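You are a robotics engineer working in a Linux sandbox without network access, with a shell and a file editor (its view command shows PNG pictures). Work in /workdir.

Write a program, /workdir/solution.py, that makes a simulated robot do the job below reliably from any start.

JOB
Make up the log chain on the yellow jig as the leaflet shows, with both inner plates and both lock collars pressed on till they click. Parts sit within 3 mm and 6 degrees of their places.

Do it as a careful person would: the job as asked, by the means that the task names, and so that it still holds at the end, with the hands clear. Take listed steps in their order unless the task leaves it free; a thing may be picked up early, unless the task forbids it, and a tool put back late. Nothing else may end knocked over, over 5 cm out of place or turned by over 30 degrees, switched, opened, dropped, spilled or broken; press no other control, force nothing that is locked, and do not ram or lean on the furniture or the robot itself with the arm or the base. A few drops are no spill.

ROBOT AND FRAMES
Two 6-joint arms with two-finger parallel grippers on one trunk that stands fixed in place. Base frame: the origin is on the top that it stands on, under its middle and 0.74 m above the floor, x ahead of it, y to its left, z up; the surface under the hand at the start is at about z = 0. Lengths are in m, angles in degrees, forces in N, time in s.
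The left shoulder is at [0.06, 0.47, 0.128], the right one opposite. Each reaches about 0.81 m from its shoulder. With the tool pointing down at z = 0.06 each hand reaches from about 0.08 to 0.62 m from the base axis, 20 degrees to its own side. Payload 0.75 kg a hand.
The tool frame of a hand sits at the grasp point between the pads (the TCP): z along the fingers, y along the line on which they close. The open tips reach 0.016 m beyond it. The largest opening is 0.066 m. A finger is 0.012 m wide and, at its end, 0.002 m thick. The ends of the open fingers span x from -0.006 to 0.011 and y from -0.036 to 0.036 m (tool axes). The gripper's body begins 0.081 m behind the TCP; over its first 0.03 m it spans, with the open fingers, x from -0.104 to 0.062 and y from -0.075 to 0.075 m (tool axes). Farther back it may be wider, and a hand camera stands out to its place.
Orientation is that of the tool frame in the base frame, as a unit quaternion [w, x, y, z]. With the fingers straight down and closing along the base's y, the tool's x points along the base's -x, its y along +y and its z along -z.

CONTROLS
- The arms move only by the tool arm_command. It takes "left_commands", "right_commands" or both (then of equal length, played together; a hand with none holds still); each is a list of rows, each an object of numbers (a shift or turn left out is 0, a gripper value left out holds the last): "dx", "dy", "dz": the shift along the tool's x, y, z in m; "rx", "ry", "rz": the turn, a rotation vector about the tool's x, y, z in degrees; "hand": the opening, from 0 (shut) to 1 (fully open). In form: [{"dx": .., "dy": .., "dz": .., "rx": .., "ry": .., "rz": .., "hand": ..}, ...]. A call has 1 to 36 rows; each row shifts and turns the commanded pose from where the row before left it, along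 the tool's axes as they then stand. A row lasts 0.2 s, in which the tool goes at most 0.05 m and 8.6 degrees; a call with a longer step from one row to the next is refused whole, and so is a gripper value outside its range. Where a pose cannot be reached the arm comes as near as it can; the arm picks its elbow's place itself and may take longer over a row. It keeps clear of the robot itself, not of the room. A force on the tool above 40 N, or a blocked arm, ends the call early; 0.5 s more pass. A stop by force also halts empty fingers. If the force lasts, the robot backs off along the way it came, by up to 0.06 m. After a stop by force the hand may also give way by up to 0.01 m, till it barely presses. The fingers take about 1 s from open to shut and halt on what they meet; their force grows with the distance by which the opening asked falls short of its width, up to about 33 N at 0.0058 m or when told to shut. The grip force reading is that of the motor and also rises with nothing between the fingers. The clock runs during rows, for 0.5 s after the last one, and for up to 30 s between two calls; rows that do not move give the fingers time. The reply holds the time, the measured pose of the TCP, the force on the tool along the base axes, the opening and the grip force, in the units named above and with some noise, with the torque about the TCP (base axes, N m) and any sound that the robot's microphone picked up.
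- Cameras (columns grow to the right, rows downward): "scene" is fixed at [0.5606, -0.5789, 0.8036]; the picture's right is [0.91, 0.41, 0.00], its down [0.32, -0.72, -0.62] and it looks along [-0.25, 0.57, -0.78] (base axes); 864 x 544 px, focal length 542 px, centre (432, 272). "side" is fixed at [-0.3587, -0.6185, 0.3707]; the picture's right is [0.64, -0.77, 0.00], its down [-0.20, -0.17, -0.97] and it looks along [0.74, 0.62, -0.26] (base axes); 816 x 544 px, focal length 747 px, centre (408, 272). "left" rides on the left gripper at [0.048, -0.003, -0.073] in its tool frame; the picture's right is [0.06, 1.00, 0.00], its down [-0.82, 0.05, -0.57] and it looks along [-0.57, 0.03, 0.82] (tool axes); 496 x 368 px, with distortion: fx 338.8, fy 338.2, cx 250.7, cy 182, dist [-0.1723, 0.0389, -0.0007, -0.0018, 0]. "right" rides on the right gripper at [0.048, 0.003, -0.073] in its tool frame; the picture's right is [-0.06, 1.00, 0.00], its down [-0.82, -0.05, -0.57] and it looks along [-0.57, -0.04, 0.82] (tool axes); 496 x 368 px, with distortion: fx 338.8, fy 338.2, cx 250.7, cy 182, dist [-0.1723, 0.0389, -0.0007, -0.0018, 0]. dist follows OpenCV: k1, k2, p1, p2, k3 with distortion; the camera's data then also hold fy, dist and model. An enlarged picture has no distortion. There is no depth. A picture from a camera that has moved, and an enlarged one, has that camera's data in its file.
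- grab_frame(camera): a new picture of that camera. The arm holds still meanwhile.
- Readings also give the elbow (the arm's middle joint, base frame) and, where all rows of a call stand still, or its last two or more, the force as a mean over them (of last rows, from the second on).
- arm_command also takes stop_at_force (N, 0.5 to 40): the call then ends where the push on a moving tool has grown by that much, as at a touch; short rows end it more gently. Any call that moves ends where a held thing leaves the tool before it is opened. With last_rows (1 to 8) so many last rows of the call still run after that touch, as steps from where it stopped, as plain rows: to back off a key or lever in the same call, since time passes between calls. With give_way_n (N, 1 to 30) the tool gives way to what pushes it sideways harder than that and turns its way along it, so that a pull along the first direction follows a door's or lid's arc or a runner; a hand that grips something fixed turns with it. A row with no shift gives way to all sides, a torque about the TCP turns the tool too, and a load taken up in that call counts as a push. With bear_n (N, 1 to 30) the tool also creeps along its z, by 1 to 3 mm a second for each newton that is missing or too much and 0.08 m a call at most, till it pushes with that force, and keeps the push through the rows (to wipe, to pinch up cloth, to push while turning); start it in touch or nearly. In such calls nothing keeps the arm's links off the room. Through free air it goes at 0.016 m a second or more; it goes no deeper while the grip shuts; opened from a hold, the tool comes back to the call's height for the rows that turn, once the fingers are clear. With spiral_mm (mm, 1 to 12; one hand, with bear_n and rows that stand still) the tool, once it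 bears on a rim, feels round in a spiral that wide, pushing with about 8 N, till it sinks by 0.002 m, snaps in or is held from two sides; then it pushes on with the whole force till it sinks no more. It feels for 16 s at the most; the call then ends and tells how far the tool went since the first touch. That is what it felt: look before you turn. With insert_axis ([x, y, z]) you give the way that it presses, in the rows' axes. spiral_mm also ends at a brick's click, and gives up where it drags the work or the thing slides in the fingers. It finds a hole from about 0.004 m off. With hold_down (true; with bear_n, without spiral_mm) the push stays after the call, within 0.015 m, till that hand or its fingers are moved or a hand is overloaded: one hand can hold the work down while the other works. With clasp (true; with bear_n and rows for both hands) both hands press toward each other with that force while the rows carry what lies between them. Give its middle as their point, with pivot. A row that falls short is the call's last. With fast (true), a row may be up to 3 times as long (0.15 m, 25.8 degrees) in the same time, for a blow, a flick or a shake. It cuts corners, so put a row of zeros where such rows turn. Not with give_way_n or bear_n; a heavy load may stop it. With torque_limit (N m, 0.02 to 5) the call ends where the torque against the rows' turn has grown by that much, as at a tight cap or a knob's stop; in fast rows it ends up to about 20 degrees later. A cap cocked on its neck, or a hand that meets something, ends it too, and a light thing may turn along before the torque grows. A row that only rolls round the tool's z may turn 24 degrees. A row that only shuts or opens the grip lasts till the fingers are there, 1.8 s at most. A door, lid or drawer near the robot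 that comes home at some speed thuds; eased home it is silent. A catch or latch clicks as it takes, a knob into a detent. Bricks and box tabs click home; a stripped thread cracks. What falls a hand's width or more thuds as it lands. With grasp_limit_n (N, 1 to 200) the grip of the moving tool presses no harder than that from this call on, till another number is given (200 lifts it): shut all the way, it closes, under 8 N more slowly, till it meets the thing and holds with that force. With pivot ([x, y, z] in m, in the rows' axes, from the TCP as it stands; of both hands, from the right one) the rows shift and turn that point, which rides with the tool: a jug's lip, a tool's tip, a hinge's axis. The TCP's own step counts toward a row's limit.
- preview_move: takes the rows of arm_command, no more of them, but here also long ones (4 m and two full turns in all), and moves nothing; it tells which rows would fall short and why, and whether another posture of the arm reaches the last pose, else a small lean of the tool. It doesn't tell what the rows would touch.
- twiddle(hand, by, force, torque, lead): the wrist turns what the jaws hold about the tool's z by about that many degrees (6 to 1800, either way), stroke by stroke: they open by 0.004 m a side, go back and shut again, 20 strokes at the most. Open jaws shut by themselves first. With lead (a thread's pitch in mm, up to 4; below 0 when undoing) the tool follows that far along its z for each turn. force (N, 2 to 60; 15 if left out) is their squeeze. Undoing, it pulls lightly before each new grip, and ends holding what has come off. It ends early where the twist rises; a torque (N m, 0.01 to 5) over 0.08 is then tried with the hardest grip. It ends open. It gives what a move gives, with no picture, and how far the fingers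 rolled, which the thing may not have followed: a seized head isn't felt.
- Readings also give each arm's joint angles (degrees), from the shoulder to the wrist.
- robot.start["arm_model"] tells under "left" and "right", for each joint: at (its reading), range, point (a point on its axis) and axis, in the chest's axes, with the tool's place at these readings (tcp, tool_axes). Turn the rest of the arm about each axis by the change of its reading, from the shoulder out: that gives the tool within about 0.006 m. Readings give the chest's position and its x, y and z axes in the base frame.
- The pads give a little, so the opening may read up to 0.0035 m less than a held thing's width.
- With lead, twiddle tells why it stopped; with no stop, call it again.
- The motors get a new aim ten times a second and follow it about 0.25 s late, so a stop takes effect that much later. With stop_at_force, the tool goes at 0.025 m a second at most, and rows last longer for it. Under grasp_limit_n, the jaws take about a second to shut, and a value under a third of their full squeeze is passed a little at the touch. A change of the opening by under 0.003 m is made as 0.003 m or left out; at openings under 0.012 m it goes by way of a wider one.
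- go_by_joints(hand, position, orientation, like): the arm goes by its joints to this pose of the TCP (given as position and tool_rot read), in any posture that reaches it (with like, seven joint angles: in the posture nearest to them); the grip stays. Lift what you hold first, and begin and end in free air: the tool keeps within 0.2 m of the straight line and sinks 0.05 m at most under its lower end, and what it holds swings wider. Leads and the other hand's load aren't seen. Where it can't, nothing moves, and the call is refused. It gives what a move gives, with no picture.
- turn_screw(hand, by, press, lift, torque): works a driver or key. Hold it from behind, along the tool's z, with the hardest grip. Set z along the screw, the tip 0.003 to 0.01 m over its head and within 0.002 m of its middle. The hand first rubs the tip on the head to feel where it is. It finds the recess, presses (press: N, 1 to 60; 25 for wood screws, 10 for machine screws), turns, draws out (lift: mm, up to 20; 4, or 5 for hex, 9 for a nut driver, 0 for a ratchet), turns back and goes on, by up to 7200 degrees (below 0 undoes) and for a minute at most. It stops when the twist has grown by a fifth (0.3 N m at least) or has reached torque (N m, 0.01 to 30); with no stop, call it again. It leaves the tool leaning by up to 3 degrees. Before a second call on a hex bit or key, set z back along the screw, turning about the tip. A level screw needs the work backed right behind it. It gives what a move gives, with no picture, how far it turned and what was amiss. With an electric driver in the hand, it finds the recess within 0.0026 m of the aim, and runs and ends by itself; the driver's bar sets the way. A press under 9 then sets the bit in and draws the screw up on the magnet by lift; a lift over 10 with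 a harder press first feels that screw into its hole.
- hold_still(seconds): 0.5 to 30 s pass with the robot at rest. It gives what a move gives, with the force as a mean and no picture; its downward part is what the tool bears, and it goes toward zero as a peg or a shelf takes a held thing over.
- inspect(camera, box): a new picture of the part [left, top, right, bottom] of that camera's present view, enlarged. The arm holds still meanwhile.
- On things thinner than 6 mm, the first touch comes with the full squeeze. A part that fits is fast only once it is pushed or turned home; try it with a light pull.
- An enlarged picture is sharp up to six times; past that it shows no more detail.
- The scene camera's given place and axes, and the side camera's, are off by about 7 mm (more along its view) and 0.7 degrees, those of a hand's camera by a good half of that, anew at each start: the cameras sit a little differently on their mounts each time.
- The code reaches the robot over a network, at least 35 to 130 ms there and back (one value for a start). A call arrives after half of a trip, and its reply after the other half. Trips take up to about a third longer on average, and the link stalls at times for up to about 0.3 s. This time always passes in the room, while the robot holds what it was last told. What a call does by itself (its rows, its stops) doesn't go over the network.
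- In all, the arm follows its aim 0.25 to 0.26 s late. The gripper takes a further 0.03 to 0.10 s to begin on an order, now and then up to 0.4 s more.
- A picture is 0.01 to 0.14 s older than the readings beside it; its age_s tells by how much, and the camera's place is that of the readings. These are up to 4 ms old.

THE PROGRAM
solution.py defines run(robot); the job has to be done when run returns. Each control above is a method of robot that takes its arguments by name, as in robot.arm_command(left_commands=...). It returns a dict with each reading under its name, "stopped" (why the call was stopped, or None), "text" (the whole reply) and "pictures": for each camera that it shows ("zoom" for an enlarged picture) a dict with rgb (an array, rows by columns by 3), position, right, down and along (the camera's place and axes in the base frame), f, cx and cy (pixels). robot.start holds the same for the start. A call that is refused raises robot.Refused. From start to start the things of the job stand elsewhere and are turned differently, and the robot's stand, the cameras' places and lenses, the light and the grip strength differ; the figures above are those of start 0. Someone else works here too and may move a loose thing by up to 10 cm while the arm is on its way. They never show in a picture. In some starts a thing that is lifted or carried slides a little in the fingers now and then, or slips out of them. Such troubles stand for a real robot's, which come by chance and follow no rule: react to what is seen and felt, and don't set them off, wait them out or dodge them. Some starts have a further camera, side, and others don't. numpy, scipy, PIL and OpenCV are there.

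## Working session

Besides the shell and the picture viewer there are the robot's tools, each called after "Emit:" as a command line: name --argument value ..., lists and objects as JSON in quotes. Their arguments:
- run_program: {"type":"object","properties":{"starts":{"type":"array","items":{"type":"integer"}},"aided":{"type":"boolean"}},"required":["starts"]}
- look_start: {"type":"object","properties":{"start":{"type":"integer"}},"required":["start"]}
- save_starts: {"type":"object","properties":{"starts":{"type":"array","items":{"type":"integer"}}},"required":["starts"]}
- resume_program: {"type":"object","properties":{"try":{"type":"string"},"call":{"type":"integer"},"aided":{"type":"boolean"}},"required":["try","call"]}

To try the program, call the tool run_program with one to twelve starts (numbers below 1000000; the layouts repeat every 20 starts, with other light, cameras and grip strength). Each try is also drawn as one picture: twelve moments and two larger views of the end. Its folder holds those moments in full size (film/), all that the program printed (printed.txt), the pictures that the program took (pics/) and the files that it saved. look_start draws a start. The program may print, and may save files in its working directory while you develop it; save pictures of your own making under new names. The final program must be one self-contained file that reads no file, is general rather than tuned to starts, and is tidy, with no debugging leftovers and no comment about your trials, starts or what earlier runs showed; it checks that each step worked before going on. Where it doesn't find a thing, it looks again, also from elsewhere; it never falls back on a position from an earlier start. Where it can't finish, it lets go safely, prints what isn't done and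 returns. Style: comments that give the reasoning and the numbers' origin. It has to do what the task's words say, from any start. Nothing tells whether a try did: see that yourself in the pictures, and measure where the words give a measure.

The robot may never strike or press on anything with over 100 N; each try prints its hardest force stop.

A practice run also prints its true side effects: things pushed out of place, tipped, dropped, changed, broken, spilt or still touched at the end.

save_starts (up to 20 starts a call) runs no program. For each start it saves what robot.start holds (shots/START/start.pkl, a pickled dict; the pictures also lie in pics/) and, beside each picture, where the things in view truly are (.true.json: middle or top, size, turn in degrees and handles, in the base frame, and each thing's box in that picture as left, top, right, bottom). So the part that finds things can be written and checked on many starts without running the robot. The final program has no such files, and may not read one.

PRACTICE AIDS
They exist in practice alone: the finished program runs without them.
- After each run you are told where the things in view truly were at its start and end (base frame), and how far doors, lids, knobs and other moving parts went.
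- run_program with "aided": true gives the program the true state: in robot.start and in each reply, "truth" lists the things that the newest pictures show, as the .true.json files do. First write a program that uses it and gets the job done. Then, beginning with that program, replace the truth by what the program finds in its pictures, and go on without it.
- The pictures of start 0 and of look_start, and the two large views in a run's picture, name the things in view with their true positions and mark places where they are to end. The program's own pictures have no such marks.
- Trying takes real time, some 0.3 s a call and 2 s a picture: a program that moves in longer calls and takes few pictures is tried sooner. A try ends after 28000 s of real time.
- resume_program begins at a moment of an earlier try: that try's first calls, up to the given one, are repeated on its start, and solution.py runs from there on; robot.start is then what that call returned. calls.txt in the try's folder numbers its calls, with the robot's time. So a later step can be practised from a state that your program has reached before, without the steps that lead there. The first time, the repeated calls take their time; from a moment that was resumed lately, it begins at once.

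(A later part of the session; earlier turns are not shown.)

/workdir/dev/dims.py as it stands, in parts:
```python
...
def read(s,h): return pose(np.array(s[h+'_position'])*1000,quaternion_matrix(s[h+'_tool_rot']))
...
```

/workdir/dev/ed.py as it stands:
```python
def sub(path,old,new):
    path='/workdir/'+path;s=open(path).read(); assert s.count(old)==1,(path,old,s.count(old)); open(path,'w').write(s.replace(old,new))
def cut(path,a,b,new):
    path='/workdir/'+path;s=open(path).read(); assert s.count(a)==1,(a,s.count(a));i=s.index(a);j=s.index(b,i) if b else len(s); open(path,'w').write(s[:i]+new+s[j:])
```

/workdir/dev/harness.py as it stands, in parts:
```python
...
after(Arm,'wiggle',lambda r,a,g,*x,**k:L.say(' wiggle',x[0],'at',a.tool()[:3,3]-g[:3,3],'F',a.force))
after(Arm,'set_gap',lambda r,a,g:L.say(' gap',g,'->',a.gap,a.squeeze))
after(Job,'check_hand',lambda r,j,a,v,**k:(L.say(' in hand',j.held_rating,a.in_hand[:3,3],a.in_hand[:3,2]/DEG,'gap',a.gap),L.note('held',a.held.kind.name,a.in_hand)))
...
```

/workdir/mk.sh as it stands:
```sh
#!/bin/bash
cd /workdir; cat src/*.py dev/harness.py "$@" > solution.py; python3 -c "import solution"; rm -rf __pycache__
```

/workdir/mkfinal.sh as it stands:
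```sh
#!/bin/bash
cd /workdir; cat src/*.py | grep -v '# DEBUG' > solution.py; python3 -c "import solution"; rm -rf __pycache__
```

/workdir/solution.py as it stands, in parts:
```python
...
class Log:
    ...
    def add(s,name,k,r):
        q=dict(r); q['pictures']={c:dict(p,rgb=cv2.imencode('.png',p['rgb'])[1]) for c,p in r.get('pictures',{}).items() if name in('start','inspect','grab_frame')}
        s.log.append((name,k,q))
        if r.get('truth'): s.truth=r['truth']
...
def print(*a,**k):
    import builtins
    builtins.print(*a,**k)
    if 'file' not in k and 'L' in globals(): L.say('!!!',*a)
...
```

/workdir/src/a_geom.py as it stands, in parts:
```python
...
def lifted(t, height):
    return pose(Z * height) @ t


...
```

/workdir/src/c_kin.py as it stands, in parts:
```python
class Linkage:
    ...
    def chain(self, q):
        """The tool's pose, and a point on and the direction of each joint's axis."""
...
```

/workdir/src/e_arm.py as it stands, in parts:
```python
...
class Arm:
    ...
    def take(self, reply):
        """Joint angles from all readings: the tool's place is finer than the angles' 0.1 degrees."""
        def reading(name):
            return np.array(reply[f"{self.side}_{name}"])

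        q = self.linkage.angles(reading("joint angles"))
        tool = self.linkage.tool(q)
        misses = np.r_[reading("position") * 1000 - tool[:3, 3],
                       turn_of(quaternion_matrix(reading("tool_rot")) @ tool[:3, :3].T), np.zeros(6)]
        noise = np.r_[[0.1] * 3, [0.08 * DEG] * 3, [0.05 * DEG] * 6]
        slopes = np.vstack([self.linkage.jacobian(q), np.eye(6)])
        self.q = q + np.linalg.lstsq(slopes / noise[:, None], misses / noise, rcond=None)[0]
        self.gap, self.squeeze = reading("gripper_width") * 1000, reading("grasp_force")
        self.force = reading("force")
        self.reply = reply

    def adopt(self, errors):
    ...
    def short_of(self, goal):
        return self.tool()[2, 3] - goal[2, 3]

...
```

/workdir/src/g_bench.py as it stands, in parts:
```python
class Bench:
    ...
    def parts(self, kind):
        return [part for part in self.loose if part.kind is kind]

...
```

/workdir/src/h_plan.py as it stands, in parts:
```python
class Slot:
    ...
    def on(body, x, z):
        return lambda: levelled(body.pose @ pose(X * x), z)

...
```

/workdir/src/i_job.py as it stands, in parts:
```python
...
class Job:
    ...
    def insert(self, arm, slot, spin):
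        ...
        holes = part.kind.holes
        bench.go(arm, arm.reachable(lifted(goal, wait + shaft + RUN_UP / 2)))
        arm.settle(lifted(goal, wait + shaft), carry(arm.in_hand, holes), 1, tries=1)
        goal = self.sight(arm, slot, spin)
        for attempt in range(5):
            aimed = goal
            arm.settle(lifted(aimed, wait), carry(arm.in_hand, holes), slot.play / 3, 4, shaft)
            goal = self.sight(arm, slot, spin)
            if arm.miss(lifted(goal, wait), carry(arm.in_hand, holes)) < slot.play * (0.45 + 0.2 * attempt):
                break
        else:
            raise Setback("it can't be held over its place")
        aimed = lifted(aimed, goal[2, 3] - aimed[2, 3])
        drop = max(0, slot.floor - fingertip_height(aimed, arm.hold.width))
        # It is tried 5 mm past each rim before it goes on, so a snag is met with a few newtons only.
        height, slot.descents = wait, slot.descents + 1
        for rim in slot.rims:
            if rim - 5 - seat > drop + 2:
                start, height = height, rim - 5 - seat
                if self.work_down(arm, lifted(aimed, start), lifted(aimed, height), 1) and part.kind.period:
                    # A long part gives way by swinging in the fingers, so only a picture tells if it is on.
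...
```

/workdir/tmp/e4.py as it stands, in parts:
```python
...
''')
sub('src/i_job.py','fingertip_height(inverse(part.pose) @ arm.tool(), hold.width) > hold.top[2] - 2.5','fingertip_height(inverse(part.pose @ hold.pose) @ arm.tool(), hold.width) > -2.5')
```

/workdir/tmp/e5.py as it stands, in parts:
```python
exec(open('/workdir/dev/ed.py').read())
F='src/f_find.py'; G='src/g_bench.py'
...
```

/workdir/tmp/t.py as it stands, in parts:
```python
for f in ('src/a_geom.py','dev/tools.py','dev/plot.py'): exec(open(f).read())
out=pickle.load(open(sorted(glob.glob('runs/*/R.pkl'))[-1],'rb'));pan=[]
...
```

```bash
cd /workdir && ls runs | tail -30 && grep -n "=== advance spur" runs/027_start133/trace.txt | head && awk '/=== advance spur/{f=1} f{print} /=== advance lock/{exit}' runs/027_start133/trace.txt | cut -c1-190 | head -90
```

```text
024_start107
024_start108
024_start109
024_start110
024_start111
025_start110
026_start105
026_start111
026_start112
026_start113
026_start114
026_start115
026_start116
026_start117
026_start118
026_start119
026_start120
026_start121
027_start122
027_start123
027_start124
027_start125
027_start126
027_start127
027_start128
027_start129
027_start130
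027_start131
027_start132
027_start133
293:544 700s === advance spur plate 1
328:603 790s === advance spur plate 1
355:646 859s === advance spur plate 1
361:655 882s === advance spur plate 1
544 700s === advance spur plate 1
544 700s grip 2.20 right [ 441. -204.   15.] lean 10 partlean 0 gap 65.60 tips 9.80 q [ 30.  40.  78.  10.  60. 114.] cpu 0.03
549 707s  close [('spur p', 0.81, 440.7, -202.8, 14.0, 0)]
549 707s grip 2.18 right [ 441. -203.   14.] lean 10 partlean 0 gap 65.60 tips 9.00 q [ 30.  40.  78.   9.  60. 114.] cpu 0.03
552 714s  settle 0.17
554 714s  last look [0.37 0.13 0.89]
555 717s  lower short 0.36 miss 0.52 F [1.1 1.5 1.4]
556 718s  gap 0 -> 55.20 32.6
560 720s  in hand 0.79 [  3.38 -12.12  12.87] [ 10.17   0.   -56.39] gap 55.20
560 720s placing (np.float64(1.33), array([353.,  27.,  53.]))
562 726s  settle 1.96
565 726s  in hand 0.78 [  3.38 -12.12  12.87] [ 10.17   0.   -56.39] gap 55.20
565 726s  chain 0.73 [0. 0. 0.] drift [0.07 0.74 0.55] [-0.03  0.01  0.18]
565 726s  sight off [-0.11 -2.4  22.59 -0.45 -2.39 21.87]
569 738s  settle 1.66
572 738s  in hand 0.78 [  3.38 -12.12  12.87] [ 10.17   0.   -56.39] gap 55.20
572 738s  chain 0.71 [0. 0. 0.] drift [0.17 0.77 0.65] [ 0.01 -0.04  0.08]
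572 738s  sight off [-0.95 -1.28 16.03 -0.97 -1.28 16.35]
576 751s  settle 3.98
579 751s  in hand 0.75 [  3.38 -12.12  12.87] [ 10.17   0.   -56.39] gap 55.20
579 751s  chain 0.71 [0.51 0.   0.  ] drift [0.18 0.43 0.52] [ 0.03 -0.03  0.15]
579 751s  sight off [-2.99 -2.01 15.47 -2.98 -2.01 16.27]
583 763s  settle 3.31
586 763s  in hand 0.77 [  3.38 -12.12  12.87] [ 10.17   0.   -56.39] gap 55.20
586 763s  chain 0.70 [0. 0. 0.] drift [0.07 0.48 0.34] [ 0.07 -0.02  0.17]
586 763s  sight off [-1.73 -2.55 15.43 -1.86 -2.55 16.36]
590 776s  settle 3.48
594 776s  in hand 0.77 [  3.38 -12.12  12.87] [ 10.17   0.   -56.39] gap 55.20
594 776s  chain 0.70 [0.58 0.   0.  ] drift [0.16 0.36 0.77] [0.04 0.02 0.11]
594 776s  sight off [-3.12 -1.67 15.46 -2.81 -1.66 16.04]
598 788s  settle 3.05
602 788s  in hand 0.78 [  3.39 -12.12  12.49] [  9.97   0.08 -56.42] gap 55.20
602 788s  chain 0.70 [0. 0. 0.] drift [0.25 0.36 0.43] [-0.04  0.04  0.11]
602 788s  sight off [-1.92 -2.38 15.81 -2.18 -2.38 16.07]
602 788s !!! spur plate: it can't be held over its place
603 790s === advance spur plate 1
603 790s placing (np.float64(1.29), array([353.,  26.,  53.]))
605 794s  settle 4.70
608 794s  in hand 0.77 [  3.39 -12.12  12.49] [  9.97   0.08 -56.42] gap 55.20
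608 794s  chain 0.72 [0.51 0.62 0.  ] drift [0.06 0.33 0.44] [ 0.06 -0.01  0.04]
608 794s  sight off [-3.79 -3.49 16.02 -3.82 -3.49 16.  ]
612 806s  settle 3.78
615 806s  in hand 0.76 [  3.39 -12.12  12.49] [  9.97   0.08 -56.42] gap 55.20
615 806s  chain 0.72 [0.53 0.   0.  ] drift [0.15 0.53 0.52] [ 0.07 -0.02 -0.05]
615 806s  sight off [-3.16 -2.52 15.22 -3.21 -2.52 16.04]
619 819s  settle 4.23
622 819s  in hand 0.72 [  3.39 -12.12  12.49] [  9.97   0.08 -56.42] gap 55.20
622 819s  chain 0.72 [0.65 0.   0.  ] drift [0.21 0.82 0.71] [ 0.07 -0.03 -0.02]
622 819s  sight off [-3.96 -2.27 15.18 -3.74 -2.27 15.55]
626 831s  settle 4.74
629 831s  in hand 0.70 [  3.39 -12.12  12.49] [  9.97   0.08 -56.42] gap 55.20
629 831s  chain 0.74 [0.63 0.   0.  ] drift [0.1  0.48 0.38] [-0.02 -0.01 -0.04]
629 831s  sight off [-3.75 -2.89 15.14 -3.32 -2.88 15.82]
633 844s  settle 5.18
637 844s  in hand 0.74 [  3.47 -12.08  11.82] [  9.44   0.37 -56.51] gap 55.20
637 844s  chain 0.70 [0.   0.61 0.  ] drift [0.09 0.73 0.28] [-0.03  0.    0.05]
637 844s  sight off [-3.23 -3.98 15.87 -3.8  -3.98 16.06]
641 856s  settle 4.18
645 856s  in hand 0.75 [  3.47 -12.08  11.82] [  9.44   0.37 -56.51] gap 55.20
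645 856s  chain 0.72 [0. 0. 0.] drift [0.22 0.75 0.4 ] [-0.03 -0.03 -0.05]
645 856s  sight off [-2.54 -3.47 15.48 -2.63 -3.46 16.42]
645 856s !!! spur plate: it can't be held over its place
646 859s === advance spur plate 1
646 859s placing (np.float64(1.46), array([353.,  27.,  53.]))
646 859s spot [263.   3.  16.] 9 cpu 0.17
650 875s  settle 0.72
653 879s  lower short 0.88 miss 1.12 F [-1.4  2.3  8.6]
654 880s  gap 62.60 -> 61.60 0.1
655 882s === advance spur plate 1
655 882s grip 0.42 left [277.  -1.   2.] lean 0 partlean 0 gap 65.60 tips 0.00 q [-68.  52.  58.   3.  70.  15.] cpu 0.02
659 890s  close [('spur p', 0.83, 276.0, -0.5, 2.0, 0)]
659 890s grip 0.42 left [276.  -1.   2.] lean 0 partlean 0 gap 65.60 tips -0.00 q [-68.  52.  58.   3.  70.  15.] cpu 0.01
662 898s  settle 0.76
663 898s  last look [0.1  0.24 0.71]
666 901s  lower short 0.79 miss 0.97 F [ 0.4  0.5 10.1]
667 903s  gap 0 -> 55.20 33.0
669 905s  in hand 0.84 [ 3.89 12.03 15.78] [  0.17  -0.54 -57.29] gap 55.20
669 905s placing (np.float64(0.36), array([353.,  27.,  53.]))
671 914s  settle 2.30
673 914s  in hand 0.80 [ 3.89 12.03 15.78] [  0.17  -0.54 -57.29] gap 55.20
673 914s  chain 0.75 [0.76 0.   0.  ] drift [ 0.23 -0.49  0.14] [0.07 0.06 0.07]
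673 914s  sight off [ 1.44 -0.53 20.66  1.44 -0.53 20.92]
675 920s  settle 0.02
677 920s  in hand 0.83 [ 3.89 12.03 15.78] [  0.17  -0.54 -57.29] gap 55.20
677 920s  chain 0.77 [0.79 0.   0.  ] drift [ 0.23 -0.78  0.4 ] [ 0.06 -0.02 -0.11]
677 920s  sight off [-0.16  0.19 19.94 -0.04  0.19 19.98]
679 923s  lower short 0.41 miss 0.06 F [ 2.  -1.3  0.9]
680 925s  lower short -0.42 miss 0.23 F [ 1.9 -3.2  6. ]
681 926s  gap 62.60 -> 62.40 0.0
686 929s  chain 0.64 [0.79 0.   0.  ] drift [-0.04 -0.79  0.35] [0.11 0.21 0.02]
```

```bash
cd /workdir && grep -H '!!!' runs/026_*/trace.txt runs/027_*/trace.txt | grep -v "real \|The chain is made" | cut -c1-170
```

```text
runs/026_start105/trace.txt:161 181s !!! pin link: it isn't where it was
runs/026_start105/trace.txt:175 201s !!! pin link: stopped in row 7 (left hand): the held thing left the tool; the commanded pose is now the measured one
runs/026_start105/trace.txt:507 704s !!! shim: it isn't in its place
runs/026_start105/trace.txt:528 737s !!! shim: stopped in row 18 (left hand): the held thing left the tool; the commanded pose is now the measured one
runs/026_start111/trace.txt:549 675s !!! shim: it isn't to be made out in the fingers
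runs/026_start111/trace.txt:568 699s !!! shim: it isn't where it was
runs/026_start111/trace.txt:587 726s !!! shim: it isn't where it was
runs/026_start111/trace.txt:606 752s !!! shim: it isn't where it was
runs/026_start111/trace.txt:638 800s !!! shim: it isn't to be made out in the fingers
runs/026_start112/trace.txt:316 460s !!! roller: stopped in row 6 (left hand): the held thing left the tool; the commanded pose is now the measured one
runs/026_start112/trace.txt:377 563s !!! inner plate: it isn't where it was
runs/026_start112/trace.txt:434 666s !!! inner plate: it isn't where it was
runs/026_start112/trace.txt:444 680s !!! inner plate: it isn't where it was
runs/026_start112/trace.txt:454 696s !!! inner plate: it isn't where it was
runs/026_start112/trace.txt:464 710s !!! inner plate: it isn't where it was
runs/026_start112/trace.txt:474 722s !!! inner plate: it isn't where it was
runs/026_start112/trace.txt:484 736s !!! inner plate: it isn't where it was
runs/026_start112/trace.txt:494 748s !!! inner plate: it isn't where it was
runs/026_start112/trace.txt:504 762s !!! inner plate: it isn't where it was
runs/026_start112/trace.txt:514 776s !!! inner plate: it isn't where it was
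runs/026_start113/trace.txt:228 333s !!! roller: it isn't in its place
runs/026_start115/trace.txt:189 238s !!! pin link: it hasn't gone home
runs/026_start117/trace.txt:190 214s !!! bush link: it isn't between the fingers
runs/026_start118/trace.txt:501 668s !!! shim: it isn't between the fingers
runs/026_start119/trace.txt:193 213s !!! bush link: it isn't between the fingers
runs/026_start119/trace.txt:444 526s !!! inner plate: the fingers landed on something, 3 mm too high
runs/026_start121/trace.txt:324 438s !!! roller: the fingers closed to 0 mm
runs/026_start121/trace.txt:327 443s !!! roller: it isn't where it was
runs/027_start122/trace.txt:204 228s !!! bush link: it isn't between the fingers
runs/027_start123/trace.txt:406 513s !!! inner plate: stopped in row 6 (right hand): the held thing left the tool; the commanded pose is now the measured one
runs/027_start126/trace.txt:274 408s !!! bush link: stopped in row 6 (left hand): the held thing left the tool; the commanded pose is now the measured one
runs/027_start126/trace.txt:321 486s !!! bush link: stopped in row 6 (left hand): the held thing left the tool; the commanded pose is now the measured one
runs/027_start126/trace.txt:540 812s !!! inner plate: stopped in row 8 (right hand): the held thing left the tool; the commanded pose is now the measured one
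runs/027_start126/trace.txt:631 929s !!! inner plate: stopped in row 6 (right hand): the held thing left the tool; the commanded pose is now the measured one
runs/027_start126/trace.txt:738 1070s !!! shim: it isn't in its place
runs/027_start128/trace.txt:197 293s !!! bush link: stopped in row 23 (left hand): the held thing left the tool; the commanded pose is now the measured one
runs/027_start128/trace.txt:344 550s !!! inner plate: stopped in row 5 (right hand): the held thing left the tool; the commanded pose is now the measured one
runs/027_start129/trace.txt:376 663s !!! inner plate: it isn't where it was
runs/027_start130/trace.txt:244 371s !!! roller: it isn't between the fingers
runs/027_start130/trace.txt:506 757s !!! shim: the fingers closed to 0 mm
runs/027_start133/trace.txt:602 788s !!! spur plate: it can't be held over its place
runs/027_start133/trace.txt:645 856s !!! spur plate: it can't be held over its place
```

```bash
cd /workdir && cat > tmp/e1.py <<'EOF'
exec(open('/workdir/dev/ed.py').read())
sub('src/i_job.py','''slot.play * (0.45 + 0.2 * attempt):
                break
''','''slot.play * (0.45 + 0.2 * attempt):
                break
            # A stretched arm may sag till the part rests on the rims, where friction holds it aside.
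            wait -= min(0, arm.short_of(lifted(goal, wait)))
''')
def head(path,text):
    s=open('/workdir/'+path).read(); open('/workdir/'+path,'w').write(text+s)
head('src/a_geom.py','''"""Make up the log chain on the yellow jig.

The leaflet's order is: the pin link into the jig's middle pocket, a bush link
over each pin and the peg beside it, four rollers over the bushes, two inner
plates pressed on to them, a shim on each pin, the spur plate with its spur
away from the robot, and two lock collars pressed on.

The holes have 0.5 mm of play, while the arms' readings are off by millimetres
and degrees. So everything is steered by pictures, to which models of the
things are fitted by their edges:

1. The jig anchors all poses. Each arm looks at it from nine sides to learn its
   own errors, then surveys the table for fixtures and loose parts.
2. For each part, an arm and a grip are chosen that also suit its place. The
   part is seen from close by, again between the open fingers, and once more
   in the hand. Over its place it is seen in one picture with the chain.
3. It is lowered gently, let go and seen to lie in its place. A push fit is then
   pressed until its click is heard.

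Whatever goes amiss raises a Setback: the hand comes clear, a part that has been
moved or dropped is sought, and the step is tried anew.
"""
''')
EOF
python3 tmp/e1.py; head -c 300 src/b_vision.py; for f in src/*.py; do echo "== $f"; tail -n 3 $f | cat -A | cut -c1-60; done
```

```text
class Shape:
    """A rigid thing in its own frame: convex solids with upright round holes
    (to tell what hides what) and the edges that a picture shows of it."""

    def __init__(self):
        self.solids, self.tubes = [], []
        self.points, self.tangents = np.empty((0, 3)), np.empty((0, == src/a_geom.py
    return math.acos(min(1, abs(t[2, 2])))$
$
$
== src/b_vision.py
                return$
            yield pose([*cells[i, j], 0]) @ stances[which[i,
            scores[max(i - 5, 0):i + 6, max(j - 5, 0):j + 6]
== src/c_kin.py
                         math.acos(np.clip(r[2, 2], -1, 1)),
$
$
== src/d_parts.py
    return Body(Shape().solid(np.vstack([raised(outline, z) 
$
$
== src/e_arm.py
                yield q, (pitch, roll)$
$
$
== src/f_find.py
            view.claim(guess, scene + found)$
    return found$
$
== src/g_bench.py
                return$
        raise Lost(f"no {kind.name} is to be seen")$
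$
== src/h_plan.py
    return best.tool$
$
$
== src/i_job.py
        print("The chain is made up; both inner plates and b
$
$
```

```bash
cd /workdir && cat > tmp/e2.py <<'EOF'
import re
titles={'b_vision':'Shapes, pictures, and fitting the one to the other','c_kin':'Kinematics','d_parts':'The kit, the fixtures and the hand',
'e_arm':'One arm: calibration and motion','f_find':'Finding things in pictures','g_bench':'The table as a whole','h_plan':'Planning: places, grips and spots to lay things down','i_job':'The job'}
for n in ['a_geom',*titles]:
    p=f'/workdir/src/{n}.py'; s=open(p).read().strip('\n')
    if n in titles: s=f'# ======== {titles[n]}\n\n'+s
    open(p,'w').write(s+'\n'+('\n\n' if n!='i_job' else ''))
EOF
python3 tmp/e2.py; ./mkfinal.sh; python3 -m pyflakes solution.py 2>&1 | head; python3 - <<'EOF'
import ast,re,collections
s=open('/workdir/solution.py').read()
t=ast.parse(s)
names=set()
for n in ast.walk(t):
    if isinstance(n,(ast.FunctionDef,ast.ClassDef)): names.add(n.name)
    if isinstance(n,ast.Name) and isinstance(n.ctx,ast.Store): names.add(n.id)
    if isinstance(n,ast.Attribute) and isinstance(n.ctx,ast.Store): names.add(n.attr)
    if isinstance(n,ast.arg): names.add(n.arg)
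used=collections.Counter()
for n in ast.walk(t):
    if isinstance(n,ast.Name) and isinstance(n.ctx,ast.Load): used[n.id]+=1
    if isinstance(n,ast.Attribute) and isinstance(n.ctx,ast.Load): used[n.attr]+=1
print('unused',[n for n in names if not used[n]])
print(max(map(len,s.split('\n'))), sum(len(l)>130 for l in s.split('\n')), len(s.split('\n')))
EOF
grep -n -i "debug\|trial\|\bstart [0-9]\|earlier run\|\btry [0-9]" solution.py; ./mk.sh
```

```text
python3.13: No module named pyflakes
unused ['squeeze', '_']
141 8 2380
```

```bash
cd /workdir && cat > tmp/e3.py <<'EOF'
exec(open('/workdir/dev/ed.py').read())
sub('src/e_arm.py','''        self.gap, self.squeeze = reading("gripper_width") * 1000, reading("grasp_force")
        self.force = reading("force")
        self.reply = reply
''','''        self.gap, self.force, self.reply = reading("gripper_width") * 1000, reading("force"), reply
''')
sub('dev/harness.py',"a.gap,a.squeeze)","a.gap,a.reply[a.side+'_grasp_force'])")
EOF
python3 tmp/e3.py; ./mk.sh; awk 'length>128{print FILENAME": "FNR": "$0}' src/*.py; df -h /workdir | tail -1; du -sh runs
```

```text
src/b_vision.py: 419:         over_jig = np.all(np.abs((cells - jig.pose[:2, 3]) @ jig.pose[:2, :2]) < jig.shape.corners[:, :2].max(axis=0) + 10, axis=-1)
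src/e_arm.py: 290:             rows = max(np.linalg.norm(step[:3]) / 42, np.linalg.norm(step[3:]) / (7.6 * DEG), abs(end[5] - start[5]) / (9 * DEG))
src/g_bench.py: 68:         stations = ((q, arm.bodies(q, OPENING)) for q, _ in sorted(arm.stations(point, distance, sight), key=lambda station: cost(*station)))
src/g_bench.py: 161:             if not self.visit(arm, point, 260, 19, lambda q, lean: abs(q[5] / DEG - roll * arm.outward) + 2 * math.dist(lean, wanted)):
src/h_plan.py: 212:             yield (grip.cost if grip else 12) + (20 - room.clearance([laid])) / 8 + length / 60, shift, part.middle[2] - laid.middle[2]
src/h_plan.py: 224:     tools = [grip_pose(Body(part.shape, pose()), touch, yaw, tilt, 0, 0) for yaw in range(0, 360, 15) for tilt in range(-30, 31, 10)]
src/h_plan.py: 264:         if np.linalg.norm(room.cloud[:, :2] - place[:2], axis=1).min() < 27 or any(apart(place, other.middle) < 120 for other in shun):
src/i_job.py: 102:             if other is not part and apart(other.middle, part.middle) < 150 and best_grip(bench, bench.arms, [part], slots, but=[other]):
src/i_job.py: 214:         fit([view], [bench.jig, *bench.chain], {view: sureness(1.5, 0.25), **{part: level_sureness(0.5, 0.5) for part in bench.chain}},
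/dev/vda        252G   14G   68G  18% /
12G	runs
```

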